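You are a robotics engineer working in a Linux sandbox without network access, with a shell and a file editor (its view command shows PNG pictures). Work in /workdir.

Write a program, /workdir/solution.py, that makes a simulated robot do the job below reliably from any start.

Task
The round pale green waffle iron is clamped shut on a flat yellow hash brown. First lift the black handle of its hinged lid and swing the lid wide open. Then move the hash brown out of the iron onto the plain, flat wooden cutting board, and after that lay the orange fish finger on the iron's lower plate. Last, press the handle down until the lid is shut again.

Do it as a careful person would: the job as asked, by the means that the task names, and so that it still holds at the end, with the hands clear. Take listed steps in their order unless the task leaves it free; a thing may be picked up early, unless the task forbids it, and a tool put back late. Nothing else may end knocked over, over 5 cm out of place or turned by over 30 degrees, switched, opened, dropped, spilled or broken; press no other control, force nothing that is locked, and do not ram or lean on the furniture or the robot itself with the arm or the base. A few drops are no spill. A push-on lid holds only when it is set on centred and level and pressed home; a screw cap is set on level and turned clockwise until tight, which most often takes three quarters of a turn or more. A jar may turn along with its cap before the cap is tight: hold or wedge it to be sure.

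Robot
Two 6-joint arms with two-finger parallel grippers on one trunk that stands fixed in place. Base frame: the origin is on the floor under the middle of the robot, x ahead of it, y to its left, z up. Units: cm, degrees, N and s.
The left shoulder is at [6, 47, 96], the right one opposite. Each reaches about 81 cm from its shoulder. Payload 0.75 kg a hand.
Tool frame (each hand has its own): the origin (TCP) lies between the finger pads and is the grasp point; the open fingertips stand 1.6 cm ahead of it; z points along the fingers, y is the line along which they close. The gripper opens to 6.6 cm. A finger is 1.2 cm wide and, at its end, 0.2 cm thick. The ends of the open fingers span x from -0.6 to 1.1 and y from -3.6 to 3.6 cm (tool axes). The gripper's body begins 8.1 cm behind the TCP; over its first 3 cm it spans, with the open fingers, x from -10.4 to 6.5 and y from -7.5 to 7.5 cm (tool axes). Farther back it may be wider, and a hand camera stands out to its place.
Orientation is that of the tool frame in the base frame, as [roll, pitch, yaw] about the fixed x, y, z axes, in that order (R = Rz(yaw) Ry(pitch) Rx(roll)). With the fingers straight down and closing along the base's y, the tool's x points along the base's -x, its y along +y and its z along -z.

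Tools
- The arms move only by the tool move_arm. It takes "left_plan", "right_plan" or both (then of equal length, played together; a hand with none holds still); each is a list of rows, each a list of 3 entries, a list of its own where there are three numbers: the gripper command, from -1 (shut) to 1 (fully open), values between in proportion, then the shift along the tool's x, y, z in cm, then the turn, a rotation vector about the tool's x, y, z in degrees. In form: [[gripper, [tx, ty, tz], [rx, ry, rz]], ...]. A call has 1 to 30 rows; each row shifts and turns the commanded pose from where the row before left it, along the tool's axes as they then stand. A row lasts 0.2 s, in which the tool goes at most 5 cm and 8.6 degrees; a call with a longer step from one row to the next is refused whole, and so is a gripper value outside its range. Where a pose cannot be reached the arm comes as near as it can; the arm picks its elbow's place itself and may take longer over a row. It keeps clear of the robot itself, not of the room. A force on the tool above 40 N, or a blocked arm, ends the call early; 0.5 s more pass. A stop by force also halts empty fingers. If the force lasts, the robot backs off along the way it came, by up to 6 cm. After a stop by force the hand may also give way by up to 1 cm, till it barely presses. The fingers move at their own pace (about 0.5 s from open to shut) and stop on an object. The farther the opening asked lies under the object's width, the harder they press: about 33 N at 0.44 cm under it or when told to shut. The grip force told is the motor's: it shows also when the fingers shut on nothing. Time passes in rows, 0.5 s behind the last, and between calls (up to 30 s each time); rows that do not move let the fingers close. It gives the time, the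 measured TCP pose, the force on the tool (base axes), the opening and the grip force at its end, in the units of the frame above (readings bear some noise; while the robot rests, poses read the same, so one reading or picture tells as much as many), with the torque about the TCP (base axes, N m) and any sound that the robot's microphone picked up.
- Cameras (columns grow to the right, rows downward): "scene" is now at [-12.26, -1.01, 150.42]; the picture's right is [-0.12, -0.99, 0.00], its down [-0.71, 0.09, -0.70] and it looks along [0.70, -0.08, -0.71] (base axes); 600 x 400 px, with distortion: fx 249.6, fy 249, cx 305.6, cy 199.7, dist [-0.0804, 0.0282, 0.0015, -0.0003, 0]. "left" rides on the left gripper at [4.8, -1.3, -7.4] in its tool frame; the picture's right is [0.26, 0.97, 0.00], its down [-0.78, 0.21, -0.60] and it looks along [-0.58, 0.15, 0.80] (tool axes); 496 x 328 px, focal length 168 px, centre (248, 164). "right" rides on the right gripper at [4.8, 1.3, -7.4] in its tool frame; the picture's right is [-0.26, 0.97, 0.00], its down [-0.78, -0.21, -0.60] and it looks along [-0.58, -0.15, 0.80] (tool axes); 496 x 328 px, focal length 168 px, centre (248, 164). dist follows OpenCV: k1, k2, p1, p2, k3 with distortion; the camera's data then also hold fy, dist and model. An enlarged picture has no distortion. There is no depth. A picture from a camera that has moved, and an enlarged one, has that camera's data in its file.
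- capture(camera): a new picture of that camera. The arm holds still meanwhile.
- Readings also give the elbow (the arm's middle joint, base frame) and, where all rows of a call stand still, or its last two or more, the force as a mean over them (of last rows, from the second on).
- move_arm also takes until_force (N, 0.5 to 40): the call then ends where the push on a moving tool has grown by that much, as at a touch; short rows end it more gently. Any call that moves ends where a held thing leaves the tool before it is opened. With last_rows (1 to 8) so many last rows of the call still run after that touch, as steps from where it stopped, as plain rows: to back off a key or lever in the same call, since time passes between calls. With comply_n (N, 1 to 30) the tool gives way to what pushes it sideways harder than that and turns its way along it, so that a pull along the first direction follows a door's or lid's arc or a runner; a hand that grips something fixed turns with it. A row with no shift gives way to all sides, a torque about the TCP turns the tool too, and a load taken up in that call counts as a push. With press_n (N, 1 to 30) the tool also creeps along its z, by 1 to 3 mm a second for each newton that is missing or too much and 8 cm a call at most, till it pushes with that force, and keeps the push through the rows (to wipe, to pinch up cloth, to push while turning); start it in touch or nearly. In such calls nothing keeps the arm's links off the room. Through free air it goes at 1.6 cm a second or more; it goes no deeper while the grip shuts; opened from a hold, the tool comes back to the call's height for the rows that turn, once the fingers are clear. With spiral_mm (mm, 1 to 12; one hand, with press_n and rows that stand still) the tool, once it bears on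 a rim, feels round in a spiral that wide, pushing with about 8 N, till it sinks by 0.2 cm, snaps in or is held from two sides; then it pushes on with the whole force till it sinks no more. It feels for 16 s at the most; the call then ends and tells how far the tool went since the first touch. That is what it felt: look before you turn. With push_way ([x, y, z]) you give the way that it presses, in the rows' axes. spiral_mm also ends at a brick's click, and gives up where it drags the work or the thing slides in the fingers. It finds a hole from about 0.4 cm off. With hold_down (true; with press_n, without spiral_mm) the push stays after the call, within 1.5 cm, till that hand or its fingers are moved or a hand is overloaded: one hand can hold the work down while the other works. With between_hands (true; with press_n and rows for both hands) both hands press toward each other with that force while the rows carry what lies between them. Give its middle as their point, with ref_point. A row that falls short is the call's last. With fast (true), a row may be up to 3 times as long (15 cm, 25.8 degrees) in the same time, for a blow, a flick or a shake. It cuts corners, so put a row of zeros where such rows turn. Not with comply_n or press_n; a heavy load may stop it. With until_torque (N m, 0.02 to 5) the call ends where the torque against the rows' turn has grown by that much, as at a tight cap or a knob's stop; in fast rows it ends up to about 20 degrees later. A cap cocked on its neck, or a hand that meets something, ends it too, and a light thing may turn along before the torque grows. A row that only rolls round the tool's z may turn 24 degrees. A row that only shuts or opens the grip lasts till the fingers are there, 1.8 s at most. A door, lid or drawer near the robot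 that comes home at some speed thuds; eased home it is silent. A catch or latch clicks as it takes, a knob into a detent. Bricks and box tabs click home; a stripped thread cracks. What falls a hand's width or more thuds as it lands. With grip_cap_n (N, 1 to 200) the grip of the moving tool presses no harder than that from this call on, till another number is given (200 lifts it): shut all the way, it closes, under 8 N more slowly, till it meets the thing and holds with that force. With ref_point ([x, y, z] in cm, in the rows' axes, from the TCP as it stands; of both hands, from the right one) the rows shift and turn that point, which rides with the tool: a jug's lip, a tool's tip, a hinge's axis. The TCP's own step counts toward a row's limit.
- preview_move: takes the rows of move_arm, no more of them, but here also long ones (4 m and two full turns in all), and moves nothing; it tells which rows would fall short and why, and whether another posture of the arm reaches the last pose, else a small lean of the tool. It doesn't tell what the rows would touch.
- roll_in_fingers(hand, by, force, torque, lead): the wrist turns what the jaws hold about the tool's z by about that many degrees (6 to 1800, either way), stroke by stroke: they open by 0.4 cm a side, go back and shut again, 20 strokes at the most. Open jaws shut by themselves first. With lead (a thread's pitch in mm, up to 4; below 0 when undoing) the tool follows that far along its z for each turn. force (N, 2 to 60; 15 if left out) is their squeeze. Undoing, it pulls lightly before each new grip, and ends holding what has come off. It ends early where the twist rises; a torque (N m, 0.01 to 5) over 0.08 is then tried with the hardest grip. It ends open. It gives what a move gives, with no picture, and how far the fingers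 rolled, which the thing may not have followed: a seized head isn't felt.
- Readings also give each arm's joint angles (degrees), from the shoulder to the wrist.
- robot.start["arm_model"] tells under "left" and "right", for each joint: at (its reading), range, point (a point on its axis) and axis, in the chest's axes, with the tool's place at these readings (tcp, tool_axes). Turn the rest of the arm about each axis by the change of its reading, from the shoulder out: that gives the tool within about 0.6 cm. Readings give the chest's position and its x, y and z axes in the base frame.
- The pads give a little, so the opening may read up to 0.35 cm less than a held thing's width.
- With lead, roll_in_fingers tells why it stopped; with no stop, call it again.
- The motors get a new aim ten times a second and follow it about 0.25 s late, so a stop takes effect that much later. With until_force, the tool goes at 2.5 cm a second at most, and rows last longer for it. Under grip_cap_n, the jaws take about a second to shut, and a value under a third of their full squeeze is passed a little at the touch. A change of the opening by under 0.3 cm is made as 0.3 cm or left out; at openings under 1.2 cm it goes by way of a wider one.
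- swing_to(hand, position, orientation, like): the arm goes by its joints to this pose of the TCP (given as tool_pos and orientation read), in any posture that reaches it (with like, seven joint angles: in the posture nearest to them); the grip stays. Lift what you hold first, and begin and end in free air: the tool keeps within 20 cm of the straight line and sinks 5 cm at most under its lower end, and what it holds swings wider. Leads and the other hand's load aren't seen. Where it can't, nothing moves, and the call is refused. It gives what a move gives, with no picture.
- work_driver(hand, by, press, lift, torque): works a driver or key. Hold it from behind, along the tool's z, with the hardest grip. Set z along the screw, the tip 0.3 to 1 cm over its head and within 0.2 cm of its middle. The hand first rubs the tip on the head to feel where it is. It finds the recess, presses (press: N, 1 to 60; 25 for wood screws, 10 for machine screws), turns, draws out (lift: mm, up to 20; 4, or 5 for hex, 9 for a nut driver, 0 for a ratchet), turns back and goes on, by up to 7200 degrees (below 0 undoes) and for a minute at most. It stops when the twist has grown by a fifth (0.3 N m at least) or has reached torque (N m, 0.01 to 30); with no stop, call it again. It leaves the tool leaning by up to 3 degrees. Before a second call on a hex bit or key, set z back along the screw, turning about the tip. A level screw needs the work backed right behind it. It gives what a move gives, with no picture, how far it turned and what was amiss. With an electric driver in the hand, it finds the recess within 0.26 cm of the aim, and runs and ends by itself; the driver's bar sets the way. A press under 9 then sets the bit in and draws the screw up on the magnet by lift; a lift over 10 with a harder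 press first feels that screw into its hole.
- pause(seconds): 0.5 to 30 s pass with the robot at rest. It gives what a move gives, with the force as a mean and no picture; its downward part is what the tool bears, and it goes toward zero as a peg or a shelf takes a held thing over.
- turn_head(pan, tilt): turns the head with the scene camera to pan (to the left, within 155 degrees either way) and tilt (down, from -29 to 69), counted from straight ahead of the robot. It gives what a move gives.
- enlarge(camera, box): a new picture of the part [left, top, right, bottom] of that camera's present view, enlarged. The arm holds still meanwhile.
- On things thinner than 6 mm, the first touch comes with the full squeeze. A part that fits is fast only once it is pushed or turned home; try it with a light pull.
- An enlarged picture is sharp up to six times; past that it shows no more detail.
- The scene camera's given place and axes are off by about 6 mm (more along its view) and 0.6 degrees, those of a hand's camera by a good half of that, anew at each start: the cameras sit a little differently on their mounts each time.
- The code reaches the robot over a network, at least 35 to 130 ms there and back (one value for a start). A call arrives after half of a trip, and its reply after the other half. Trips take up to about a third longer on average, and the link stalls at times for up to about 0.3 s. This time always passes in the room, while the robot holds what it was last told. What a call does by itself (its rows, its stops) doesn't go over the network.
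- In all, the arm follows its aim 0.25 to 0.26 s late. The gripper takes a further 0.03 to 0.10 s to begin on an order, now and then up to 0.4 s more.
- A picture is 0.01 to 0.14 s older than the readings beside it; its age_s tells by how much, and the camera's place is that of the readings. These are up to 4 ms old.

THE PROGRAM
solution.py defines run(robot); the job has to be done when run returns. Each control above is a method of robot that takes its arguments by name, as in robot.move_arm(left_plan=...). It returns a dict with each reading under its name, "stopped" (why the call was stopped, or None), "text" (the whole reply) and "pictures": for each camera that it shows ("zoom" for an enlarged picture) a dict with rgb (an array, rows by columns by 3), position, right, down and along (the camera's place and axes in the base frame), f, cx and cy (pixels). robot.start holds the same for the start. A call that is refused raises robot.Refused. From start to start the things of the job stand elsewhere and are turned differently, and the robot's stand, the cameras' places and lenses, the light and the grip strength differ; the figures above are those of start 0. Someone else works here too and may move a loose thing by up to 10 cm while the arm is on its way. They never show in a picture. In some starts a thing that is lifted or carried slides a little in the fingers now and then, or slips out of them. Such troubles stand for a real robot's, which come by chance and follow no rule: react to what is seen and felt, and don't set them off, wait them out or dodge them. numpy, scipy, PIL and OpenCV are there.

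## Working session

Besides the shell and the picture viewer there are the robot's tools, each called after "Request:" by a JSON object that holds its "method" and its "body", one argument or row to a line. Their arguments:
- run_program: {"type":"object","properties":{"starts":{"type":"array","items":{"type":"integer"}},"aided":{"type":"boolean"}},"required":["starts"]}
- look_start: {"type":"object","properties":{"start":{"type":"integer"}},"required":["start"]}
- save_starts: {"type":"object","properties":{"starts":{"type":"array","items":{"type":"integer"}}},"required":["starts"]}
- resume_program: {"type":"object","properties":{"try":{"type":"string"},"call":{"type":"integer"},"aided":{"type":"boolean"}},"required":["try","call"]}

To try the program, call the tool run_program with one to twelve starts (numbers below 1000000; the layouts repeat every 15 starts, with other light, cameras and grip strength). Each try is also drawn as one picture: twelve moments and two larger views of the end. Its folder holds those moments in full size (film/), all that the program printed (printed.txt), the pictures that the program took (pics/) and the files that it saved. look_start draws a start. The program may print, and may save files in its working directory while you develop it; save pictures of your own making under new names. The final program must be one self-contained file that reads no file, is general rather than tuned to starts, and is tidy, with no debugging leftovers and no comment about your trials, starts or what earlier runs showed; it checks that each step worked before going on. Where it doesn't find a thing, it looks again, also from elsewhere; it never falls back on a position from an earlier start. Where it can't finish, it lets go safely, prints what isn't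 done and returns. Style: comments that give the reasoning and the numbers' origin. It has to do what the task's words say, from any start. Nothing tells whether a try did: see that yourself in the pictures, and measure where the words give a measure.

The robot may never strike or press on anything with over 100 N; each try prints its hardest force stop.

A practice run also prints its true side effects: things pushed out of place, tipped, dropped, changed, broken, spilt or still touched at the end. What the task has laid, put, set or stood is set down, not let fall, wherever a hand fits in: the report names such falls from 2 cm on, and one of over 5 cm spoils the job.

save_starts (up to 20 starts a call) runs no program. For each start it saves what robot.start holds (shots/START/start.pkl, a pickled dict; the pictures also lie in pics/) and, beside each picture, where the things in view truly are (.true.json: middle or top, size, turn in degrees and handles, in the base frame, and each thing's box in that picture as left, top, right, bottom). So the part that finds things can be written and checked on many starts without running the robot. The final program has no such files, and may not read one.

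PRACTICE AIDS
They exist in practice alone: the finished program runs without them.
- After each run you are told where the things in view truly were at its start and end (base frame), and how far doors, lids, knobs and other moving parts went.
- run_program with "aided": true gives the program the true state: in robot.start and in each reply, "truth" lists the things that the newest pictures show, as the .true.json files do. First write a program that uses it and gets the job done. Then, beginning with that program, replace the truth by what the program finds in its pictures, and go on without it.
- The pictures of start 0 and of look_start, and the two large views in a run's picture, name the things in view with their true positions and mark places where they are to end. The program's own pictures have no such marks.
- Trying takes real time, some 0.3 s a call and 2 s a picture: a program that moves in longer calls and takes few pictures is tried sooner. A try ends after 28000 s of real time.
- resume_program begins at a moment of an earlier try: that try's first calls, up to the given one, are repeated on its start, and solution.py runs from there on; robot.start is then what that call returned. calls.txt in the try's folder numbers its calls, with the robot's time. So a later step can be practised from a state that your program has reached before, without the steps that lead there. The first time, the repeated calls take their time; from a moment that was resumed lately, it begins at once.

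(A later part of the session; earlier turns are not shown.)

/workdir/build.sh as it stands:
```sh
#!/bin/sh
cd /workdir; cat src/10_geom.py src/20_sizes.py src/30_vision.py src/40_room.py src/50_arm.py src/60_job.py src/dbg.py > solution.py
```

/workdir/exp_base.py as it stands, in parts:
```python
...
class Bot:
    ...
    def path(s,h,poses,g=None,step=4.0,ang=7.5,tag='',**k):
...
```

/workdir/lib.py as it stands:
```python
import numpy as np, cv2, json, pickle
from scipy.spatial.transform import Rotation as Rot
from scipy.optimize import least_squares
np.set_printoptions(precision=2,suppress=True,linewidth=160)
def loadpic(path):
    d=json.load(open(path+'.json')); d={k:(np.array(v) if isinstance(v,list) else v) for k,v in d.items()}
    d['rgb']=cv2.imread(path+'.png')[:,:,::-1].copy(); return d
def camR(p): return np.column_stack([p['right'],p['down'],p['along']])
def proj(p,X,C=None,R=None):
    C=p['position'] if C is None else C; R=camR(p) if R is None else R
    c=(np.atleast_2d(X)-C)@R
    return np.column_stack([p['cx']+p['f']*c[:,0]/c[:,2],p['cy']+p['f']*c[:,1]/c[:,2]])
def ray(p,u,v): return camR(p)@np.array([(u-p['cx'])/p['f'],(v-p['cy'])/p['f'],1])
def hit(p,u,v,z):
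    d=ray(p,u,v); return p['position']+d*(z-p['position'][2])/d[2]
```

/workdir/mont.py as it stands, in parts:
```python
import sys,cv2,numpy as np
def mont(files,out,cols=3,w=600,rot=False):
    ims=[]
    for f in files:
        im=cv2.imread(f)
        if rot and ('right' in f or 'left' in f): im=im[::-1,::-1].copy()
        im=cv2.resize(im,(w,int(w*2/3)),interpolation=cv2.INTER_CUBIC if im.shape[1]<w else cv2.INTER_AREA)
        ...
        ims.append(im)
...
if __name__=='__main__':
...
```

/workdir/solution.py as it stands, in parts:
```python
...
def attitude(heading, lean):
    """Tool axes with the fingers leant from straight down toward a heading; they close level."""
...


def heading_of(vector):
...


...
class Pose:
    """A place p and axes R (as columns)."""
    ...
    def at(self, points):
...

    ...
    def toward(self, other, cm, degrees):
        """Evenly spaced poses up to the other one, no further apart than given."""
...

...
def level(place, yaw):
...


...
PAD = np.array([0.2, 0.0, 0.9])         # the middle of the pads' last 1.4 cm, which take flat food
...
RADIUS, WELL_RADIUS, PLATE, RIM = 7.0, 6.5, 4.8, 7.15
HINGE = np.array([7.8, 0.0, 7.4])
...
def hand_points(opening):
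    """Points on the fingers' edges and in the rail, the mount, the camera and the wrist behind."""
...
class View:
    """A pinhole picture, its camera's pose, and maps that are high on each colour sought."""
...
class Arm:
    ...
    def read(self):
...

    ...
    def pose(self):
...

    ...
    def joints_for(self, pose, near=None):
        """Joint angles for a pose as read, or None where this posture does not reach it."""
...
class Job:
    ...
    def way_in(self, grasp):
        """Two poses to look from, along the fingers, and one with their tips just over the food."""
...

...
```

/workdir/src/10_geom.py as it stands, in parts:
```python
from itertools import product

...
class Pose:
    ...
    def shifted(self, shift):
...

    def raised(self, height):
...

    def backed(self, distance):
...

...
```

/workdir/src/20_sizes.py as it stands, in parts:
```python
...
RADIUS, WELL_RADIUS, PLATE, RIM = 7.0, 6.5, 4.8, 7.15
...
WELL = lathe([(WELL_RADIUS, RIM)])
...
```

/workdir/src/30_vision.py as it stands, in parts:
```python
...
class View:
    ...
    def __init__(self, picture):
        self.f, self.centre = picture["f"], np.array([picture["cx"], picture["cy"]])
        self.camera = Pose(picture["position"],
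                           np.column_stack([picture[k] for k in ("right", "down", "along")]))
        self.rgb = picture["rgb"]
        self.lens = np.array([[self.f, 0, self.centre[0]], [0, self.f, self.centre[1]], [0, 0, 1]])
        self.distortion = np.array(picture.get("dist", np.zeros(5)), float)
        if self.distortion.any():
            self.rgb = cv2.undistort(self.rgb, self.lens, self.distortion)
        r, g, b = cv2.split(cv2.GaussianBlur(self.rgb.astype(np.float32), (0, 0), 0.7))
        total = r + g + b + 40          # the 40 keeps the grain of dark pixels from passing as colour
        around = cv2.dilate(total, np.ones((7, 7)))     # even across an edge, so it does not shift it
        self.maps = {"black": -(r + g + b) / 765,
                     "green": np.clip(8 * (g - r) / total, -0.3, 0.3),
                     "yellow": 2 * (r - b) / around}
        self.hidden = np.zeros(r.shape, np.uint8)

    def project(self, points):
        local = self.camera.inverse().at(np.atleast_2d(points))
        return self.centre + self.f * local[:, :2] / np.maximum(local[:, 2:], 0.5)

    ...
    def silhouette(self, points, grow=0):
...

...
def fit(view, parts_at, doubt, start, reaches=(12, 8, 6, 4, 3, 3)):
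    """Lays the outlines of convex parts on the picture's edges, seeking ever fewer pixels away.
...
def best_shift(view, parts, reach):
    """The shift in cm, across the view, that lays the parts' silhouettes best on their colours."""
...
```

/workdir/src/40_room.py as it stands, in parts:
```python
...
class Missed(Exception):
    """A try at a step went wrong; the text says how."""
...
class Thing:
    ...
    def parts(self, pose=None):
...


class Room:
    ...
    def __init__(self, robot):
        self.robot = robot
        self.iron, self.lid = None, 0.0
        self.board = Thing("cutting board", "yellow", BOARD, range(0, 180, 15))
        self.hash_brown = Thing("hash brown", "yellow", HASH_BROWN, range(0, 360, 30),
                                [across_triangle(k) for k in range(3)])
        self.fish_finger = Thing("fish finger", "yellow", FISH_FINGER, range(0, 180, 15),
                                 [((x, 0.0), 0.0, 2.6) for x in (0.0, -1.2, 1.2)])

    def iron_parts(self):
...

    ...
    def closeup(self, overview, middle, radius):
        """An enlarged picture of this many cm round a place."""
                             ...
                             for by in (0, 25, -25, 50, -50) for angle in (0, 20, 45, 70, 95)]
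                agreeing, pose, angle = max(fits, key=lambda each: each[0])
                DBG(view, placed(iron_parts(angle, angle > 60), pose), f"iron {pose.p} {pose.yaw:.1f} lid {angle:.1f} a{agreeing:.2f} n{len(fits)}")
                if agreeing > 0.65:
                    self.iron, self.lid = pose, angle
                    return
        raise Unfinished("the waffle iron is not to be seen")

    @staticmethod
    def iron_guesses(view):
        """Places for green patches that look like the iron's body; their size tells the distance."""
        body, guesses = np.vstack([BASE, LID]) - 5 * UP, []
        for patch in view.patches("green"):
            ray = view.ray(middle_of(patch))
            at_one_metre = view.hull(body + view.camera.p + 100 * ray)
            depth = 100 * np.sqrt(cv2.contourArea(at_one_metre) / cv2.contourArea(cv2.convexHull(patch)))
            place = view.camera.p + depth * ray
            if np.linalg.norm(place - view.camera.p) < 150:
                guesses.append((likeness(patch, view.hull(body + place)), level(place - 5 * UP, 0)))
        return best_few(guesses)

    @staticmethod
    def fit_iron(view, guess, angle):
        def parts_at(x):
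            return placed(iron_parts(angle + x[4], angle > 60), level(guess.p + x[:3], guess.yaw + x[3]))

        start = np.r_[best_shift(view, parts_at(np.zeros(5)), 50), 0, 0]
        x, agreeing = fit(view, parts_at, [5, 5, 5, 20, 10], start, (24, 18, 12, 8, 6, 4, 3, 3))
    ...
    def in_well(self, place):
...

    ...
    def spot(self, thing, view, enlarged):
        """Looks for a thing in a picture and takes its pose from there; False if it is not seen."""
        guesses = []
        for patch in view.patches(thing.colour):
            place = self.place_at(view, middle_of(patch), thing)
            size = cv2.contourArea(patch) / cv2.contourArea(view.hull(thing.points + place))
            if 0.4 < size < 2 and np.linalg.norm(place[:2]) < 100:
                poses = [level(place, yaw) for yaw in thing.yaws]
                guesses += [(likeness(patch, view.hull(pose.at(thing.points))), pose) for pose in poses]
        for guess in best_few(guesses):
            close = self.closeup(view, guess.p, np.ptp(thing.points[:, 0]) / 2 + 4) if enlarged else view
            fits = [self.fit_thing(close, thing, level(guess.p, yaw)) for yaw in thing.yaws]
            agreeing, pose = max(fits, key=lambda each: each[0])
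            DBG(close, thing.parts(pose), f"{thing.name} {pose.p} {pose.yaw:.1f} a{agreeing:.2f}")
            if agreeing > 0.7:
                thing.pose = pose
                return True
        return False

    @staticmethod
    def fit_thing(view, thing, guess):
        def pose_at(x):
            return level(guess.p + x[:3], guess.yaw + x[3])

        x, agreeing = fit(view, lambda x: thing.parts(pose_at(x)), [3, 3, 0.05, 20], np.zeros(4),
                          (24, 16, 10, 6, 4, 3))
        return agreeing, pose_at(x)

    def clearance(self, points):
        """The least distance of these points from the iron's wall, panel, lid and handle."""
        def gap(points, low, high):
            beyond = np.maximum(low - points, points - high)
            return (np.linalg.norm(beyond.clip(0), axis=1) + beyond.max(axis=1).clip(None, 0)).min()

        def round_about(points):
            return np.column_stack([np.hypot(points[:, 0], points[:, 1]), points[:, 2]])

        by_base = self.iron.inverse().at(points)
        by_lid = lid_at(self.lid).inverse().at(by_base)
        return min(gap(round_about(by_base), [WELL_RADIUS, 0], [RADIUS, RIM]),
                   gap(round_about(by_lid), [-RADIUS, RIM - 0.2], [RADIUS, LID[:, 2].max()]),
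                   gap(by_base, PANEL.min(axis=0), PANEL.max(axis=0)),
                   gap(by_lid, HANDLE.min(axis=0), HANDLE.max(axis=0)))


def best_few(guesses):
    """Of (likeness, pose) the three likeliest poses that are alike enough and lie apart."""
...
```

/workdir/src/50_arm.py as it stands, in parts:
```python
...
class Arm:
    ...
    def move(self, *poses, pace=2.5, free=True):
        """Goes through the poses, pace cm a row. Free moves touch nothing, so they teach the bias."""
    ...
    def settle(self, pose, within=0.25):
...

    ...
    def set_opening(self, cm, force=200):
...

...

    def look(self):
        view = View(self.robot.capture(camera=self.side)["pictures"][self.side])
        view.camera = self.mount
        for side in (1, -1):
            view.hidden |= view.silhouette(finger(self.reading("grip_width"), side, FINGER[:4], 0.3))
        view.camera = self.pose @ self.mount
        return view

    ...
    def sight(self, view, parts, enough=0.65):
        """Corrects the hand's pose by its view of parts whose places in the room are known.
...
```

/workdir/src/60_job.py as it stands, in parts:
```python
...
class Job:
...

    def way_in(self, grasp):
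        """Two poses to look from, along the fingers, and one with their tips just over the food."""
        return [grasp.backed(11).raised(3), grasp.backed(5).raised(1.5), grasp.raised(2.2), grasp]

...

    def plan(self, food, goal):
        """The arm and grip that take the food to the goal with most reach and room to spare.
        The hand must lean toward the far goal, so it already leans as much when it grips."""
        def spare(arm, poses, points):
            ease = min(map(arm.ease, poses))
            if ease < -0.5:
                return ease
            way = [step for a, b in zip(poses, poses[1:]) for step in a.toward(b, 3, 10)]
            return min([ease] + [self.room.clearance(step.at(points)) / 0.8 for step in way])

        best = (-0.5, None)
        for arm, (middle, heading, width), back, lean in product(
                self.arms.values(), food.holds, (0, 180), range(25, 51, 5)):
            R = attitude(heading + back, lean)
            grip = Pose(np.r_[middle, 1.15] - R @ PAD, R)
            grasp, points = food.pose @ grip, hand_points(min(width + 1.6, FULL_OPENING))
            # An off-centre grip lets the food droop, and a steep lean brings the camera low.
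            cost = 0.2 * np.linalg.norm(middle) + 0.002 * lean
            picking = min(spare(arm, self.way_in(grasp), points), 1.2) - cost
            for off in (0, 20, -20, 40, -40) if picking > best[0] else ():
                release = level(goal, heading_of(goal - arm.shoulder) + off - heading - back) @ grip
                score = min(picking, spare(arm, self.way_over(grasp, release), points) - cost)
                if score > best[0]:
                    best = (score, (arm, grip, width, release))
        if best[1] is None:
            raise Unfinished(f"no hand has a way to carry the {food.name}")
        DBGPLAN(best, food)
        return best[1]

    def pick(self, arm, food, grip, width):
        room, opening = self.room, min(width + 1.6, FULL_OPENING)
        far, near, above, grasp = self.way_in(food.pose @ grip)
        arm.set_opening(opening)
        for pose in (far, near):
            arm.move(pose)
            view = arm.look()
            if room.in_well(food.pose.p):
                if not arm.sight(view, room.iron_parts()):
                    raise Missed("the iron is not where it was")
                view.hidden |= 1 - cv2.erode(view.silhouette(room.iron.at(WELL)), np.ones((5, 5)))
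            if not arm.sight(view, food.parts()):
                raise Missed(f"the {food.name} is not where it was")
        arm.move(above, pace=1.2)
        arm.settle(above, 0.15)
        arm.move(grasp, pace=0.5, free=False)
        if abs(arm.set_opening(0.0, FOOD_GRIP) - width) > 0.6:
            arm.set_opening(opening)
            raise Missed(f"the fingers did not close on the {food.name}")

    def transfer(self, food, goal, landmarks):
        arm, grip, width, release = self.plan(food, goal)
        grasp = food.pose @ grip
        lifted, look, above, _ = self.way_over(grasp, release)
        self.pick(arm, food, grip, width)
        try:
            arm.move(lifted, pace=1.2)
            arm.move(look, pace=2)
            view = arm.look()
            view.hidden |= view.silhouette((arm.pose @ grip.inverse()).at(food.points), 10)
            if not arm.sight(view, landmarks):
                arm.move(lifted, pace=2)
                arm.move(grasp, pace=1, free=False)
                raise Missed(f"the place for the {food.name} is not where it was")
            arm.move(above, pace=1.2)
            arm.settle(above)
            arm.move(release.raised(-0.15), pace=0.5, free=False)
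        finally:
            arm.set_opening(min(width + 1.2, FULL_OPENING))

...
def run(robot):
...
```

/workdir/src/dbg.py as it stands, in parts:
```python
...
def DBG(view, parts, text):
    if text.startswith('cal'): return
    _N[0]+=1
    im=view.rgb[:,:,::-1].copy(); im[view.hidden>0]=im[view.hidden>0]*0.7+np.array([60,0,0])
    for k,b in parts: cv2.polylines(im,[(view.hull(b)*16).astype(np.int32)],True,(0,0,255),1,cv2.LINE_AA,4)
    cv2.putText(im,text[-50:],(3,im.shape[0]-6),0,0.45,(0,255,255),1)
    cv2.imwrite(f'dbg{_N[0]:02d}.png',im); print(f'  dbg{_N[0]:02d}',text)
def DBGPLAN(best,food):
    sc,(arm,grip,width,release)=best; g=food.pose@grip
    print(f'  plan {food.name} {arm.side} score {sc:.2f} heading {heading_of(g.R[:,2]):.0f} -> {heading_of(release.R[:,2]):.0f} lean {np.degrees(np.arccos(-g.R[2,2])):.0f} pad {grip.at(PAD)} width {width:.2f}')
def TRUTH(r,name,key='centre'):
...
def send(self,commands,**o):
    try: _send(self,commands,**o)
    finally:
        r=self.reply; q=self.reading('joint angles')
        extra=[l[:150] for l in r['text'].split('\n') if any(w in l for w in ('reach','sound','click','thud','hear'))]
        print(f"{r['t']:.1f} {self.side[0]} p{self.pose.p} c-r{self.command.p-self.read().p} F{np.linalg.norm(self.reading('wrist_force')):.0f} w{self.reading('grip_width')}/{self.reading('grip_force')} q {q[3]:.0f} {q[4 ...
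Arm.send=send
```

Request:
{"method": "run_program", "body": {
  "starts": [0],
  "aided": true
}}

```text
start 0: the program ran to its end; ended at 99 s after 77 calls; force stops 0; side effects: none; picture: runs/013_start0/film.png
truly, at the start (base frame, cm): waffle iron lid middle [46.8, 2.0, 99.5], turned to -0.0 degrees (shut 0.0, open 100.0); small wooden board top [44.0, 23.0, 92.2], turned 0.0 degrees; fish finger middle [44.1, -13.3, 91.8], turned 79.0 degrees; small wooden board middle [44.0, 23.0, 91.6], turned 0.0 degrees; juice glass middle [63.0, 59.0, 95.3], turned -90.0 degrees
truly, at the end (base frame, cm): waffle iron lid middle [57.1, 2.0, 106.3], turned to 96.7 degrees (shut 0.0, open 100.0); hash brown middle [43.6, 23.3, 93.0], turned -89.0 degrees; small wooden board top [44.0, 23.0, 92.2], turned 0.0 degrees; fish finger middle [44.1, -13.3, 91.8], turned 79.0 degrees; waffle iron top [47.3, 2.1, 95.8], turned -91.0 degrees; small wooden board middle [44.0, 23.0, 91.6], turned 0.0 degrees; juice glass middle [63.0, 59.0, 95.3], turned -90.0 degrees
truly, parts that move: waffle iron lid turns from 0 (shut) to 100 (open) degrees: -0 at the start, -0 to 96.7 on the way, 96.7 at the end; waffle iron switch turns from -11 (shut) to 11 (open) degrees: -11 at the start, -11 to -11 on the way, -11 at the end; baking unit top drawer slides from 0 (shut) to 370 (open) mm: 0 at the start, 0 to 0 on the way, 0 at the end; vacuum canister pump slides from 0 (shut) to 26 (open) mm: -0 at the start, -0 to -0 on the way, -0 at the end
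n [47.3, 2.1, 94.6] -91.0 t0 h [47.5, 2.2, 96.6] -91.0 t0 f [44.1, -13.3, 91.8] 79.0 t0 
76.4 l p[47.7   2.45 97.07] c-r[-0.02 -0.03  0.02] F6 w5.34/3.4 q 66 -12 52 lid 96.7 iron [47.3, 2.1, 94.6] -91.0 t0 h [47.7, 2.4, 96.6] -91.0 t0 f [44.1, -13.3, 91.8] 79.0 t0 
77.8 l p[ 47.54   2.19 101.03] c-r[-0.29  0.02  3.01] F8 w5.34/3.6 q 58 -10 60 lid 96.7 iron [47.3, 2.1, 94.6] -91.0 t0 h [47.5, 2.1, 100.5] -92.0 t0 f [44.1, -13.3, 91.8] 79.0 t0 
80.8 l p[ 40.63  24.94 101.43] c-r[-0.    0.24  0.9 ] F13 w5.34/3.4 q 114 -3 44 lid 96.7 iron [47.3, 2.1, 94.6] -91.0 t0 h [40.5, 24.8, 101.0] -89.0 t1 f [44.1, -13.3, 91.8] 79.0 t0 
  dbg13 sight left [ 0.   -0.13  0.49 -0.64 -0.84 -0.12] 1.00
82.8 l p[43.95 23.37 97.2 ] c-r[ 0.39 -0.3   0.21] F12 w5.34/4.5 q 113 -3 36 lid 96.7 iron [47.3, 2.1, 94.6] -91.0 t0 h [43.8, 23.4, 96.2] -88.0 t0 f [44.1, -13.3, 91.8] 79.0 t0 
83.6 l p[43.84 23.02 96.94] c-r[ 0.13 -0.35  0.09] F11 w5.34/3.2 q 112 -2 37 lid 96.7 iron [47.3, 2.1, 94.6] -91.0 t0 h [43.7, 23.1, 96.0] -89.0 t1 f [44.1, -13.3, 91.8] 79.0 t0 
85.6 l p[43.77 23.17 93.92] c-r[-0.08 -0.11 -0.6 ] F9 w5.34/4.0 q 116 -4 30 lid 96.7 iron [47.3, 2.1, 94.6] -91.0 t0 h [43.6, 23.3, 93.0] -89.0 t0 f [44.1, -13.3, 91.8] 79.0 t0 
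87.4 l p[43.79 23.16 93.92] c-r[-0.1 -0.1 -0.6] F1 w6.6/0.0 q 116 -4 30 lid 96.7 iron [47.3, 2.1, 94.6] -91.0 t0 h [43.6, 23.3, 93.0] -89.0 t0 f [44.1, -13.3, 91.8] 79.0 t0 
89.3 l p[ 40.77  24.81 100.57] c-r[-0.   -0.14  1.22] F9 w6.6/0.2 q 115 -4 43 lid 96.7 iron [47.3, 2.1, 94.6] -91.0 t0 h [43.6, 23.3, 93.0] -89.0 t0 f [44.1, -13.3, 91.8] 79.0 t0 
91.9 l p[ 30.15  46.81 115.83] c-r[0.21 0.28 0.08] F13 w6.6/0.1 q 92 1 108 lid 96.7 h [43.6, 23.3, 93.0] -89.0 t0 f [44.1, -13.3, 91.8] 79.0 t0 
  dbg14 cutting board [44.75 23.55 90.67] 0.1 a1.00
  dbg15 hash brown [79.87 17.96 90.38] 0.0 a0.00
  dbg16 hash brown [44.69 23.9  91.59] 1.7 a0.54
  dbg17 hash brown [74.19 60.11 90.38] 0.0 a0.00
  dbg18 hash brown [80.49 13.93 90.38] -148.5 a0.27
  dbg19 hash brown [78.66 17.97 90.38] 0.0 a0.00
  dbg20 hash brown [73.44 60.53 90.38] 0.0 a0.00
  dbg21 hash brown [86.37 43.91 90.38] -5.7 a0.33
  dbg22 hash brown [75.21 59.39 90.38] 0.0 a0.00
  dbg23 hash brown [82.93 13.71 90.38] 44.2 a0.16
  dbg24 hash brown [79.98 17.89 90.38] 0.0 a0.00
  dbg25 hash brown [44.64 24.03 91.6 ] 1.7 a0.55
  dbg26 hash brown [41.95 59.99 90.38] 0.0 a0.00
Not done: move the hash brown onto the board; lay the fish finger on the plate; shut the lid (the hash brown is not to be seen)
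```

```bash
cd /workdir && sed -n '24,52p' runs/013_start0/printed.txt | sed 's/ f \[.*//' | cut -c1-200; python3 mont.py tmp/m.png 3 600 runs/013_start0/dbg{09,10,11,12,13,16}.png
```

```text
34.9 r p[40.52  0.38 96.65] c-r[-0.14 -0.99 -4.32] F23 w0.0/25.4 q 97 51 18 lid 3.2 iron [47.3, 2.1, 94.6] -91.0 t0
36.4 l p[ 39.52   3.74 101.15] c-r[-0.09 -0.08  3.27] F12 w3.28/2.9 q 108 102 31 lid 5.7 iron [47.3, 2.1, 94.6] -91.0 t0
38.0 r p[40.62 -0.3  96.73] c-r[-0.35 -0.34 -2.34] F14 w0.0/25.7 q 96 43 20 lid 6.1 iron [47.3, 2.1, 94.6] -91.0 t0
48.4 l p[ 58.37   2.94 114.14] c-r[0.64 0.73 0.78] F19 w3.23/0.8 q 68 96 24 lid 96.5 iron [47.3, 2.1, 94.6] -91.0 t0
50.5 l p[ 54.55   8.75 115.08] c-r[-0.69  0.53  2.16] F17 w3.2/0.0 q 87 106 28 lid 96.6 iron [47.3, 2.1, 94.6] -91.0 t0
55.0 l p[ 30.07  46.75 115.83] c-r[-0.34  0.27  0.05] F14 w3.2/0.1 q 91 -1 110 lid 96.7 iron [47.3, 2.1, 94.6] -91.0 t0
57.2 r p[ 38.55  -5.07 101.98] c-r[-0.35 -0.34  1.46] F17 w0.0/25.6 q 103 37 25 lid 96.7 iron [47.3, 2.1, 94.6] -91.0 t0
60.6 r p[ 30.1  -46.77 116.25] c-r[ 0.12 -0.26 -0.05] F17 w0.0/25.5 q 87 2 112 lid 96.7
  dbg06 iron [48.33  2.68 90.38] -1.2 lid 96.0 a0.98 n1
  dbg07 cutting board [44.76 23.55 90.67] 0.1 a1.00
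  dbg08 hash brown [48.5   2.68 95.2 ] -1.0 a0.89
  plan hash brown left score 0.57 heading -33 -> -31 lean 30 pad [-0.7  -0.56  1.15] width 5.59
65.7 l p[ 29.98  46.88 115.76] c-r[-0.25  0.14  0.12] F8 w6.6/0.1 q 92 -1 110 lid 96.7 h [47.5, 2.2, 96.6] -91.0 t0
69.9 l p[ 43.1    5.61 109.95] c-r[ 0.06 -0.26  0.39] F21 w6.6/0.2 q 56 -12 74 lid 96.7 iron [47.3, 2.1, 94.6] -91.0 t0 h [47.5, 2.2, 96.6] -91.0 t0
  dbg09 sight left [-0.21  0.18 -0.58  1.41  0.18 -0.97] 0.86
  dbg10 sight left [ 0.63 -0.35 -0.34  0.54  1.41  0.27] 0.96
71.2 l p[ 45.5    3.77 102.92] c-r[ 0.15  0.02 -0.08] F7 w6.6/0.1 q 63 -12 62 lid 96.7 iron [47.3, 2.1, 94.6] -91.0 t0 h [47.5, 2.2, 96.6] -91.0 t0
  dbg11 sight left [-0.42  0.29  0.29 -0.88 -1.24 -0.71] 0.88
  dbg12 sight left [ 0.22 -0.36 -0.05  1.54  1.14  1.22] 1.00
72.9 l p[47.56  2.2  99.5 ] c-r[ 0.23 -0.17  0.48] F20 w6.6/0.1 q 62 -11 56 lid 96.7 iron [47.3, 2.1, 94.6] -91.0 t0 h [47.5, 2.2, 96.6] -91.0 t0
74.5 l p[47.62  2.4  97.12] c-r[ 0.06  0.02 -0.03] F7 w6.6/0.1 q 66 -12 53 lid 96.7 iron [47.3, 2.1, 94.6] -91.0 t0 h [47.5, 2.2, 96.6] -91.0 t0
76.4 l p[47.7   2.45 97.07] c-r[-0.02 -0.03  0.02] F6 w5.34/3.4 q 66 -12 52 lid 96.7 iron [47.3, 2.1, 94.6] -91.0 t0 h [47.7, 2.4, 96.6] -91.0 t0
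77.8 l p[ 47.54   2.19 101.03] c-r[-0.29  0.02  3.01] F8 w5.34/3.6 q 58 -10 60 lid 96.7 iron [47.3, 2.1, 94.6] -91.0 t0 h [47.5, 2.1, 100.5] -92.0 t0
80.8 l p[ 40.63  24.94 101.43] c-r[-0.    0.24  0.9 ] F13 w5.34/3.4 q 114 -3 44 lid 96.7 iron [47.3, 2.1, 94.6] -91.0 t0 h [40.5, 24.8, 101.0] -89.0 t1
  dbg13 sight left [ 0.   -0.13  0.49 -0.64 -0.84 -0.12] 1.00
82.8 l p[43.95 23.37 97.2 ] c-r[ 0.39 -0.3   0.21] F12 w5.34/4.5 q 113 -3 36 lid 96.7 iron [47.3, 2.1, 94.6] -91.0 t0 h [43.8, 23.4, 96.2] -88.0 t0
83.6 l p[43.84 23.02 96.94] c-r[ 0.13 -0.35  0.09] F11 w5.34/3.2 q 112 -2 37 lid 96.7 iron [47.3, 2.1, 94.6] -91.0 t0 h [43.7, 23.1, 96.0] -89.0 t1
85.6 l p[43.77 23.17 93.92] c-r[-0.08 -0.11 -0.6 ] F9 w5.34/4.0 q 116 -4 30 lid 96.7 iron [47.3, 2.1, 94.6] -91.0 t0 h [43.6, 23.3, 93.0] -89.0 t0
87.4 l p[43.79 23.16 93.92] c-r[-0.1 -0.1 -0.6] F1 w6.6/0.0 q 116 -4 30 lid 96.7 iron [47.3, 2.1, 94.6] -91.0 t0 h [43.6, 23.3, 93.0] -89.0 t0
```

View /workdir/tmp/m.png

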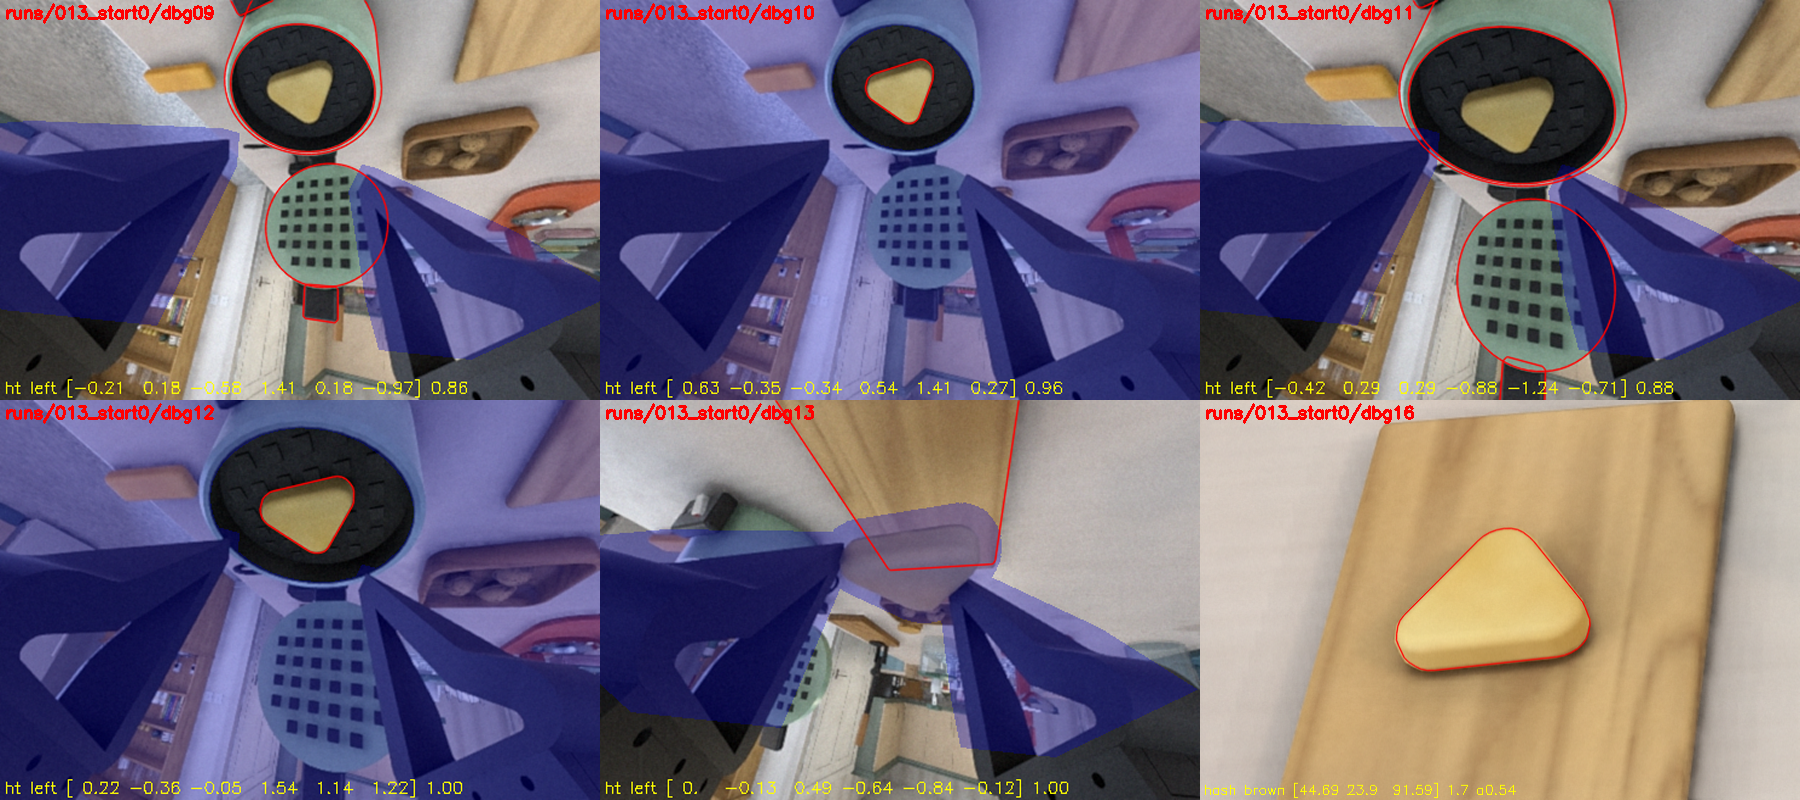

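```bash
cd /workdir && cat > tmp/tmap.py <<'E'
import sys; sys.path.insert(0,'/workdir')
exec(open('solution.py').read())
from lib import loadpic
import glob
fs=sorted(glob.glob('runs/013_start0/pics/*.png')); print([f.split('/')[-1][:-4] for f in fs])
rows=[]
for f,crop in ((sys.argv[1],None),(sys.argv[2],(150,130,360,270))):
    v=View(loadpic('runs/013_start0/pics/'+f))
    r,g,b=cv2.split(cv2.GaussianBlur(v.rgb.astype(np.float32),(0,0),0.7)); total=r+g+b+40; ar=cv2.dilate(total,np.ones((7,7)))
    ms=[v.rgb[:,:,::-1]]+[cv2.cvtColor(np.clip(m*400,0,255).astype(np.uint8),cv2.COLOR_GRAY2BGR) for m in (2*(r-b)/ar,3*(g-b)/ar,4*(2*g-r-b)/ar)]
    if crop: ms=[m[crop[1]:crop[3],crop[0]:crop[2]] for m in ms]
    rows.append(np.hstack([cv2.resize(m,(480,320)) for m in ms]))
cv2.imwrite('tmp/m.png',np.vstack(rows))
E
ls runs/013_start0/pics | grep png | tr '\n' ' '; grep -n "capture\|enlarge" runs/013_start0/calls.txt | tail -22 | tr '\n' ';'
```

```text
000_left.png 000_right.png 000_scene.png 001_scene.png 002_zoom.png 006_left.png 008_left.png 013_right.png 015_right.png 043_scene.png 044_zoom.png 045_scene.png 046_zoom.png 047_scene.png 048_zoom.png 052_left.png 054_left.png 061_left.png 070_scene.png 071_zoom.png 072_scene.png 073_zoom.png 074_zoom.png 075_zoom.png 077_scene.png 078_zoom.png 079_zoom.png 080_zoom.png 082_scene.png 083_zoom.png 084_zoom.png 085_zoom.png 087_scene.png 088_zoom.png 089_zoom.png 090_zoom.png 39:39 61.4 s enlarge;42:42 70.0 s capture;44:44 71.4 s capture;50:50 80.8 s capture;57:57 92.0 s capture;58:58 92.1 s enlarge;59:59 92.3 s capture;60:60 92.4 s enlarge;61:61 92.5 s enlarge;62:62 92.7 s enlarge;64:64 94.2 s capture;65:65 94.4 s enlarge;66:66 94.6 s enlarge;67:67 94.7 s enlarge;69:69 96.4 s capture;70:70 96.5 s enlarge;71:71 96.7 s enlarge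;72:72 96.8 s enlarge;74:74 98.3 s capture;75:75 98.4 s enlarge;76:76 98.5 s enlarge;77:77 98.7 s enlarge;
```

```bash
cd /workdir && python3 tmp/tmap.py 074_zoom 072_scene >/dev/null
```

```text
(no output)
```

View /workdir/tmp/m.png

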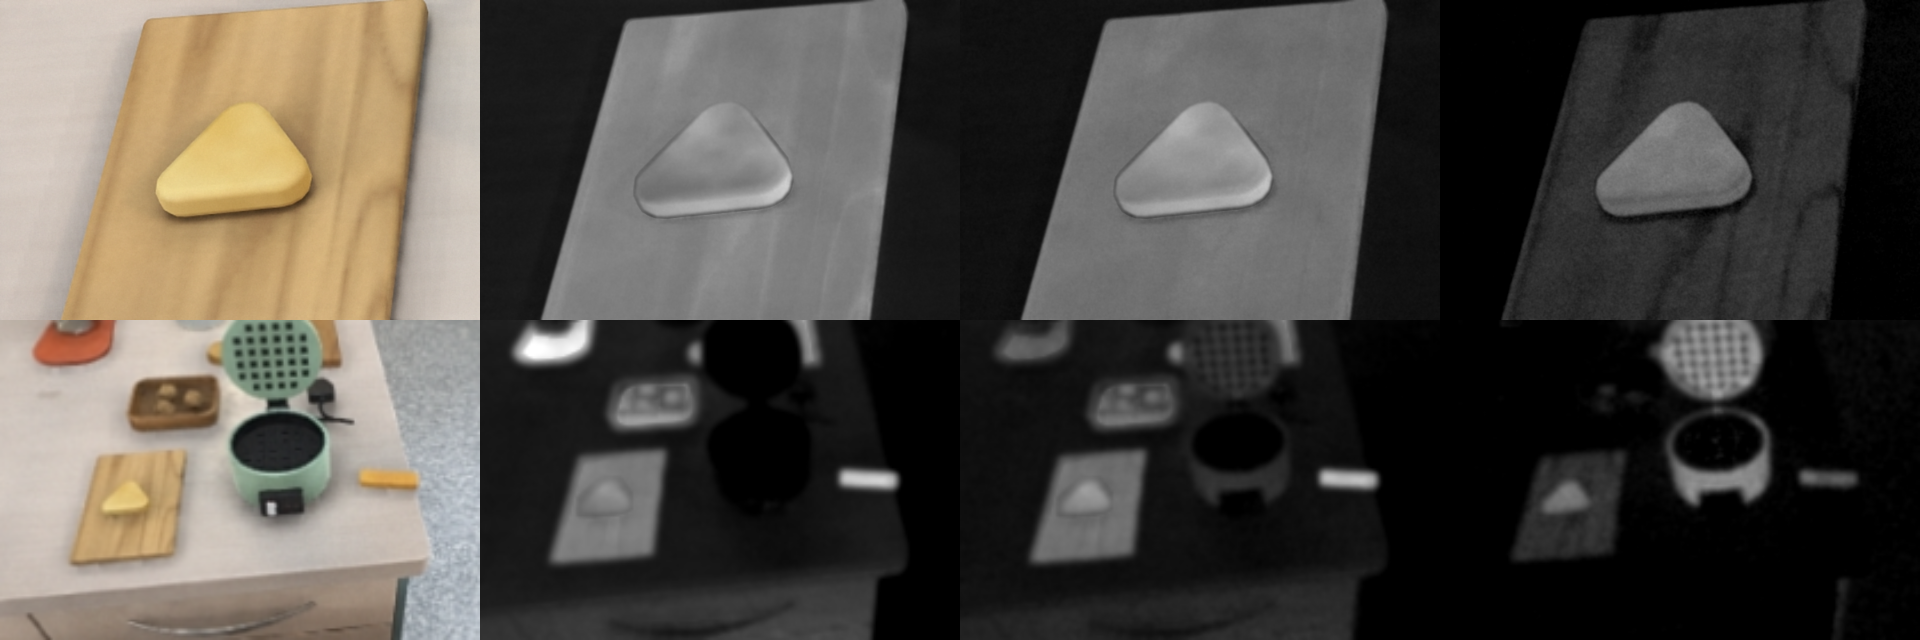

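```bash
cd /workdir && python3 - <<'E'
p='src/30_vision.py'; s=open(p).read()
s=s.replace('''                     "yellow": 2 * (r - b) / around}''','''                     "orange": 2 * (r - b) / around,
                     "yellow": 4 * np.minimum(2 * g - r - b, r - b) / around}''')
open(p,'w').write(s)
p='src/40_room.py'; s=open(p).read()
s=s.replace('"cutting board", "yellow"','"cutting board", "orange"').replace('"fish finger", "yellow"','"fish finger", "orange"')
open(p,'w').write(s)
E
./build.sh
cat > tmp/tplan2.py <<'E'
import sys,time,json,pickle,glob; sys.path.insert(0,'/workdir')
exec(open('solution.py').read())
class R_: pass
rb=R_(); rb.start=pickle.load(open('shots/0/start.pkl','rb')); job=Job(rb); room=job.room
def setup(s):
    T=json.load(open(f'shots/{s}/pics/000_scene.true.json'))['things']; g=lambda n:next(t for t in T if t['name']==n and 'centre' in t)
    room.iron=level(np.array(g('waffle iron lid')['pivot'])-HINGE,0); room.lid=97
    room.board.pose=level(list(g('small wooden board')['centre'][:2])+[91],0)
    room.hash_brown.pose=room.iron@level([0.1,0,PLATE],0)
    room.fish_finger.pose=level(list(g('fish finger')['centre'][:2])+[91],g('fish finger')['yaw'])
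def show(arm,poses,points):
    out=[]
    for p in poses:
        q=arm.joints_for(p,arm.zero); out.append('--' if q is None else f'{q[3]:.0f}/{q[5]:.0f}')
    way=[st for a,b in zip(poses,poses[1:]) for st in a.toward(b,3,10)]
    return ' '.join(out)+f' cl {min(room.clearance(st.at(points)) for st in way):.2f}'
if __name__=='__main__':
  for s,food in ((9,room.hash_brown),(0,room.hash_brown),(12,room.fish_finger),(13,room.fish_finger)):
    setup(s); print('layout',s)
    for side,arm in job.arms.items():
      for (middle,heading,width),back in product(food.holds[:3 if food is room.hash_brown else 1],(0,180)):
        for lean in (10,25,40,50):
            R=attitude(heading+back,lean); grip=Pose(np.r_[middle,1.15]-R@PAD,R); grasp=food.pose@grip
            if arm.joints_for(grasp,arm.zero) is None: continue
            print('  ',arm.side,round(heading_of(grasp.R[:,2])),lean,show(arm,job.way_in(grasp),hand_points(min(width+1.6,6.6))))
E
python3 tmp/tplan2.py
```

```text
layout 9
   left -90 50 43/74 42/68 30/68 36/64 cl 0.00
   left -32 40 54/62 51/56 41/57 45/53 cl 0.18
   left -32 50 75/43 69/38 59/38 61/35 cl -0.07
   right 90 40 36/86 44/76 40/73 45/69 cl 0.38
   right 90 50 57/75 58/67 53/64 56/61 cl 0.00
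   right 32 25 18/95 36/79 33/77 40/71 cl 0.77
   right 32 40 71/55 70/47 64/46 67/42 cl 0.18
   right 32 50 89/37 85/31 76/30 79/27 cl -0.07
layout 0
   left -90 25 -- 33/88 36/83 42/78 cl 0.43
   left -90 40 57/77 62/67 59/64 62/61 cl 0.38
   left -90 50 72/68 73/60 69/56 71/54 cl 0.00
   left -32 25 42/85 51/74 50/70 54/65 cl 0.77
   left -32 40 78/55 78/46 73/44 76/41 cl 0.18
   left -32 50 94/39 91/32 84/30 86/27 cl -0.07
   right 90 40 47/78 51/69 46/67 50/63 cl 0.38
   right 90 50 66/67 65/59 59/57 62/54 cl 0.00
   right 32 25 -- 30/83 26/81 35/75 cl 0.77
   right 32 40 68/59 67/51 61/50 64/46 cl 0.18
   right 32 50 85/42 81/36 73/35 76/32 cl -0.07
layout 12
   right 115 10 -- -- 32/97 38/92 cl 4.03
   right 115 25 -- 29/101 40/91 44/87 cl 4.06
   right 115 40 -- 38/97 46/89 49/86 cl 5.61
   right 115 50 -- 42/96 48/89 51/87 cl 7.48
   right -65 10 -- -- -- 24/102 cl 0.67
layout 13
   right -23 10 -- 41/94 49/86 53/82 cl 1.85
   right -23 25 45/94 58/81 61/75 64/72 cl 0.73
   right -23 40 63/85 70/74 71/69 73/67 cl -0.15
   right -23 50 71/83 75/73 75/68 77/66 cl -0.22
   right 157 10 -- -- 18/110 30/102 cl 1.75
```

```bash
cd /workdir && python3 - <<'E'
p='src/40_room.py'; s=open(p).read()
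old=s[s.index('        for guess in best_few(guesses):'):s.index('    def clearance')]
new='''        for guess in best_few(guesses):
            close = self.closeup(view, guess.p, np.ptp(thing.points[:, 0]) / 2 + 5) if enlarged else view
            if self.confirm(thing, close, [level(guess.p, yaw) for yaw in thing.yaws], 0.05):
                return True
        return False

    def follow(self, thing, view):
        """Corrects a thing's pose by a hand's close view; False if it is no longer about there."""
        return self.confirm(thing, view, [thing.pose.shifted(best_shift(view, thing.parts(), 30))], 1.0)

    def confirm(self, thing, view, guesses, height_doubt):
        """Fits a thing's outline from each guess, and takes the best pose if it agrees well."""
        def fitted(guess):
            def pose_at(x):
                return level(guess.p + x[:3], guess.yaw + x[3])

            x, agreeing = fit(view, lambda x: thing.parts(pose_at(x)), [3, 3, height_doubt, 20],
                              np.zeros(4), (24, 16, 10, 6, 4, 3))
            return agreeing, pose_at(x)

        view = view.hiding(self.behind_iron(view, guesses[0].p))
        agreeing, pose = max(map(fitted, guesses), key=lambda each: each[0])
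        DBG(view, thing.parts(pose), f"{thing.name} {pose.p} {pose.yaw:.1f} a{agreeing:.2f}")
        if agreeing > 0.7:
            thing.pose = pose
        return agreeing > 0.7

    def behind_iron(self, view, place):
        """The pixels in which the iron would hide a thing at this place."""
        if self.in_well(place):
            return 1 - cv2.erode(view.silhouette(self.iron.at(WELL)), np.ones((5, 5)))
        farther = np.linalg.norm((place - view.camera.p)[:2]) > np.linalg.norm((self.iron.p - view.camera.p)[:2])
        return sum(view.silhouette(points, 2) for _, points in self.iron_parts()) * farther

'''
s=s.replace(old,new); open(p,'w').write(s)

p='src/30_vision.py'; s=open(p).read()
s=s.replace('''    def project(self, points):''','''    def hiding(self, mask):
        view = copy(self)
        view.hidden = self.hidden | mask
        return view

    def project(self, points):''')
open(p,'w').write(s)
p='src/10_geom.py'; s=open(p).read(); s=s.replace("from itertools","from copy import copy\nfrom itertools",1); open(p,'w').write(s)

p='src/50_arm.py'; s=open(p).read()
s=s.replace('''    def look(self):''','''    def drawn_in(self, pose, cm):
        """The pose shifted level toward the shoulder, which bends the elbow."""
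        way = (self.shoulder - pose.p) * [1, 1, 0]
        return pose.shifted(cm * way / np.linalg.norm(way))

    def look(self):''')
open(p,'w').write(s)

p='src/60_job.py'; s=open(p).read()
old=s[s.index('    def way_in'):s.index('    def plan')]
new='''    @staticmethod
    def way_in(arm, grasp):
        """Two poses to look from, and one with the fingertips just over the food. The hand's
        camera sees only what lies ahead of the fingers, so the hand backs off along them."""
        return [arm.drawn_in(grasp.backed(cm).raised(0.3 * cm), 0.4 * cm) for cm in (10, 5)] + [grasp.raised(2.2), grasp]

    def way_over(self, arm, grasp, release):
        """Up until the food clears the iron's rim by 2 cm, across to look at the goal, and down."""
        lifted = arm.drawn_in(grasp.raised(self.room.iron.p[2] + RIM + 3.8 - grasp.p[2]), 1.5)
        return [lifted, self.way_in(arm, release)[0], arm.drawn_in(release.raised(3), 0.8), release]

'''
s=s.replace(old,new)
s=s.replace("spare(arm, self.way_in(grasp), points)","spare(arm, self.way_in(arm, grasp), points)").replace("self.way_over(grasp, release)","self.way_over(arm, grasp, release)")
old=s[s.index('        far, near, above, grasp = self.way_in'):s.index('        arm.move(above, pace=1.2)\n        arm.settle(above, 0.15)')]
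new='''        arm.set_opening(opening)
        for k in (0, 1):
            arm.move(self.way_in(arm, food.pose @ grip)[k])
            view = arm.look()
            if not arm.sight(view, room.iron_parts()) and room.in_well(food.pose.p):
                raise Missed("the iron is not where it was")
            if not room.follow(food, view):
                raise Missed(f"the {food.name} is not where it was")
        above, grasp = self.way_in(arm, food.pose @ grip)[2:]
'''
s=s.replace(old,new)
s=s.replace('''        grasp = food.pose @ grip
        lifted, look, above, _ = self.way_over(arm, grasp, release)
        self.pick(arm, food, grip, width)
''','''        self.pick(arm, food, grip, width)
        grasp = food.pose @ grip
        lifted, look, above, _ = self.way_over(arm, grasp, release)
''')
open(p,'w').write(s)
E
./build.sh; python3 tmp/tplan.py | grep -v time
```

```text
0 1 [44.1, -13.3, 91.8] 79.0
  plan hash brown left score 0.65 heading -32 -> -32 lean 25 pad [-0.7  -0.56  1.15] width 5.59
  plan fish finger right score 1.13 heading 79 -> 50 lean 35 pad [0.   0.   1.15] width 2.60
1 1 [33.1, -7.0, 91.8] -142.0
  plan hash brown left score 0.73 heading -32 -> -27 lean 25 pad [-0.7  -0.56  1.15] width 5.59
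  plan fish finger right score 0.90 heading 38 -> 73 lean 45 pad [0.   0.   1.15] width 2.60
2 1 [31.8, -7.3, 91.8] 93.0
  plan fish finger left score 1.14 heading -87 -> -48 lean 30 pad [0.   0.   1.15] width 2.60
3 1 [41.3, -9.9, 91.8] -173.0
  plan fish finger right score 1.13 heading 7 -> 50 lean 35 pad [0.   0.   1.15] width 2.60
4 1 [39.4, -12.8, 91.8] 30.0
  plan fish finger right score 1.13 heading 30 -> 50 lean 35 pad [0.   0.   1.15] width 2.60
5 1 [34.8, -10.6, 91.8] 121.0
  plan fish finger left score 1.13 heading -59 -> -48 lean 35 pad [0.   0.   1.15] width 2.60
6 1 [43.1, -8.6, 91.8] 178.0
  plan fish finger right score 0.90 heading -2 -> 70 lean 45 pad [0.   0.   1.15] width 2.60
7 1 [51.6, -12.9, 91.8] 87.0
  plan fish finger right score 1.13 heading 87 -> 50 lean 35 pad [0.   0.   1.15] width 2.60
8 1 [34.7, -15.0, 91.8] -14.0
  plan fish finger right score 1.13 heading -14 -> 50 lean 35 pad [0.   0.   1.15] width 2.60
9 -1 [45.2, -18.5, 91.8] 50.0
  plan hash brown left score -0.04 heading -32 -> -34 lean 40 pad [-0.7  -0.56  1.15] width 5.59
  plan fish finger right score 1.13 heading 50 -> 44 lean 35 pad [0.   0.   1.15] width 2.60
10 1 [33.2, -5.0, 91.8] -41.0
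  plan fish finger left score 1.15 heading -41 -> -44 lean 25 pad [0.   0.   1.15] width 2.60
11 1 [41.9, -13.7, 91.8] -58.0
  plan fish finger right score 1.13 heading 122 -> 50 lean 35 pad [0.   0.   1.15] width 2.60
12 1 [52.1, -13.3, 91.8] 115.0
  plan fish finger right score 0.40 heading 115 -> 90 lean 50 pad [0.   0.   1.15] width 2.60
13 1 [49.9, -12.7, 91.8] -23.0
  plan fish finger right score 0.42 heading -23 -> 50 lean 30 pad [0.   0.   1.15] width 2.60
14 1 [34.4, -6.0, 91.8] 130.0
  plan fish finger left score 1.15 heading -50 -> -44 lean 25 pad [0.   0.   1.15] width 2.60
```

```bash
cd /workdir && python3 - <<'E'
p='src/dbg.py'; s=open(p).read()
s=s.replace("_N=[0]","_N=[0]\ndef LOG(*a):\n    if _TOFILE[0]:\n        with open('log.txt','a') as f: print(*a,file=f)\n    else: print(*a)\n_TOFILE=[False]\n_run=run\ndef run(robot):\n    _TOFILE[0]=True; _run(robot)")
s=s.replace("print(f'  dbg","LOG(f'  dbg").replace("print(f'  plan","LOG(f'  plan").replace('''print(f"{r['t']''','''LOG(f"{r['t']''')
s+='''
_print=print
def print(*a,**k):
    _print(*a,**k)
    if _TOFILE[0] and 'file' not in k: LOG('>>>',*a)
'''
open(p,'w').write(s)
E
./build.sh; python3 -c "import solution"
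```

```text
(no output)
```

Request:
{"method": "run_program", "body": {
  "starts": [0,9],
  "aided": true
}}

```text
start 0: the program ran to its end; ended at 160 s after 103 calls; force stops 0; side effects: none; picture: runs/014_start0/film.png
truly, at the start (base frame, cm): waffle iron lid middle [46.8, 2.0, 99.5], turned to -0.0 degrees (shut 0.0, open 100.0); small wooden board top [44.0, 23.0, 92.2], turned 0.0 degrees; fish finger middle [44.1, -13.3, 91.8], turned 79.0 degrees; small wooden board middle [44.0, 23.0, 91.6], turned 0.0 degrees; juice glass middle [63.0, 59.0, 95.3], turned -90.0 degrees
truly, at the end (base frame, cm): waffle iron lid middle [46.6, 1.7, 99.5], turned to -0.0 degrees (shut 0.0, open 100.0); hash brown middle [44.2, 23.1, 93.0], turned -89.0 degrees; small wooden board top [44.0, 23.0, 92.2], turned 0.0 degrees; fish finger middle [46.7, 1.6, 96.6], turned 53.0 degrees; waffle iron top [46.8, 1.7, 95.8], turned -88.0 degrees; small wooden board middle [44.0, 23.0, 91.6], turned 0.0 degrees; juice glass middle [63.0, 59.0, 95.3], turned -90.0 degrees
truly, parts that move: waffle iron lid turns from 0 (shut) to 100 (open) degrees: -0 at the start, -0 to 99.1 on the way, -0 at the end; waffle iron switch turns from -11 (shut) to 11 (open) degrees: -11 at the start, -11 to -11 on the way, -11 at the end; baking unit top drawer slides from 0 (shut) to 370 (open) mm: 0 at the start, 0 to 0 on the way, 0 at the end; vacuum canister pump slides from 0 (shut) to 26 (open) mm: -0 at the start, -0 to -0 on the way, -0 at the end
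Done.

start 9: the program ran to its end; ended at 213 s after 139 calls; force stops 2, the hardest at 40 N; side effects: none; picture: runs/014_start9/film.png
truly, at the start (base frame, cm): waffle iron lid middle [51.8, -3.0, 99.5], turned to -0.0 degrees (shut 0.0, open 100.0); small wooden board top [49.0, 18.0, 92.2], turned 0.0 degrees; fish finger middle [45.2, -18.5, 91.8], turned 50.0 degrees; small wooden board middle [49.0, 18.0, 91.6], turned 0.0 degrees; juice glass middle [68.0, 54.0, 95.3], turned -90.0 degrees
truly, at the end (base frame, cm): waffle iron lid middle [51.5, -2.7, 99.5], turned to -0.0 degrees (shut 0.0, open 100.0); hash brown middle [49.3, 18.3, 93.0], turned -92.0 degrees; small wooden board top [49.0, 18.0, 92.2], turned 0.0 degrees; fish finger middle [52.1, -2.9, 96.6], turned 42.0 degrees; waffle iron top [51.8, -2.7, 95.8], turned -92.0 degrees; small wooden board middle [49.0, 18.0, 91.6], turned 0.0 degrees; juice glass middle [68.0, 54.0, 95.3], turned -90.0 degrees
truly, parts that move: waffle iron lid turns from 0 (shut) to 100 (open) degrees: -0 at the start, -0 to 96 on the way, -0 at the end; waffle iron switch turns from -11 (shut) to 11 (open) degrees: -11 at the start, -11 to -11 on the way, -11 at the end; baking unit top drawer slides from 0 (shut) to 370 (open) mm: 0 at the start, 0 to 0 on the way, 0 at the end
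Trying again: the left arm stopped: stopped in row 1 (left hand): the force on the tool passed its limit at 40 N (the readings are from after the stop); the commanded pose is now the measured one
Trying again: the left arm stopped: stopped in row 1 (left hand): the force on the tool passed its limit at 40 N (the readings are from after the stop); the commanded pose is now the measured one
Done.
```

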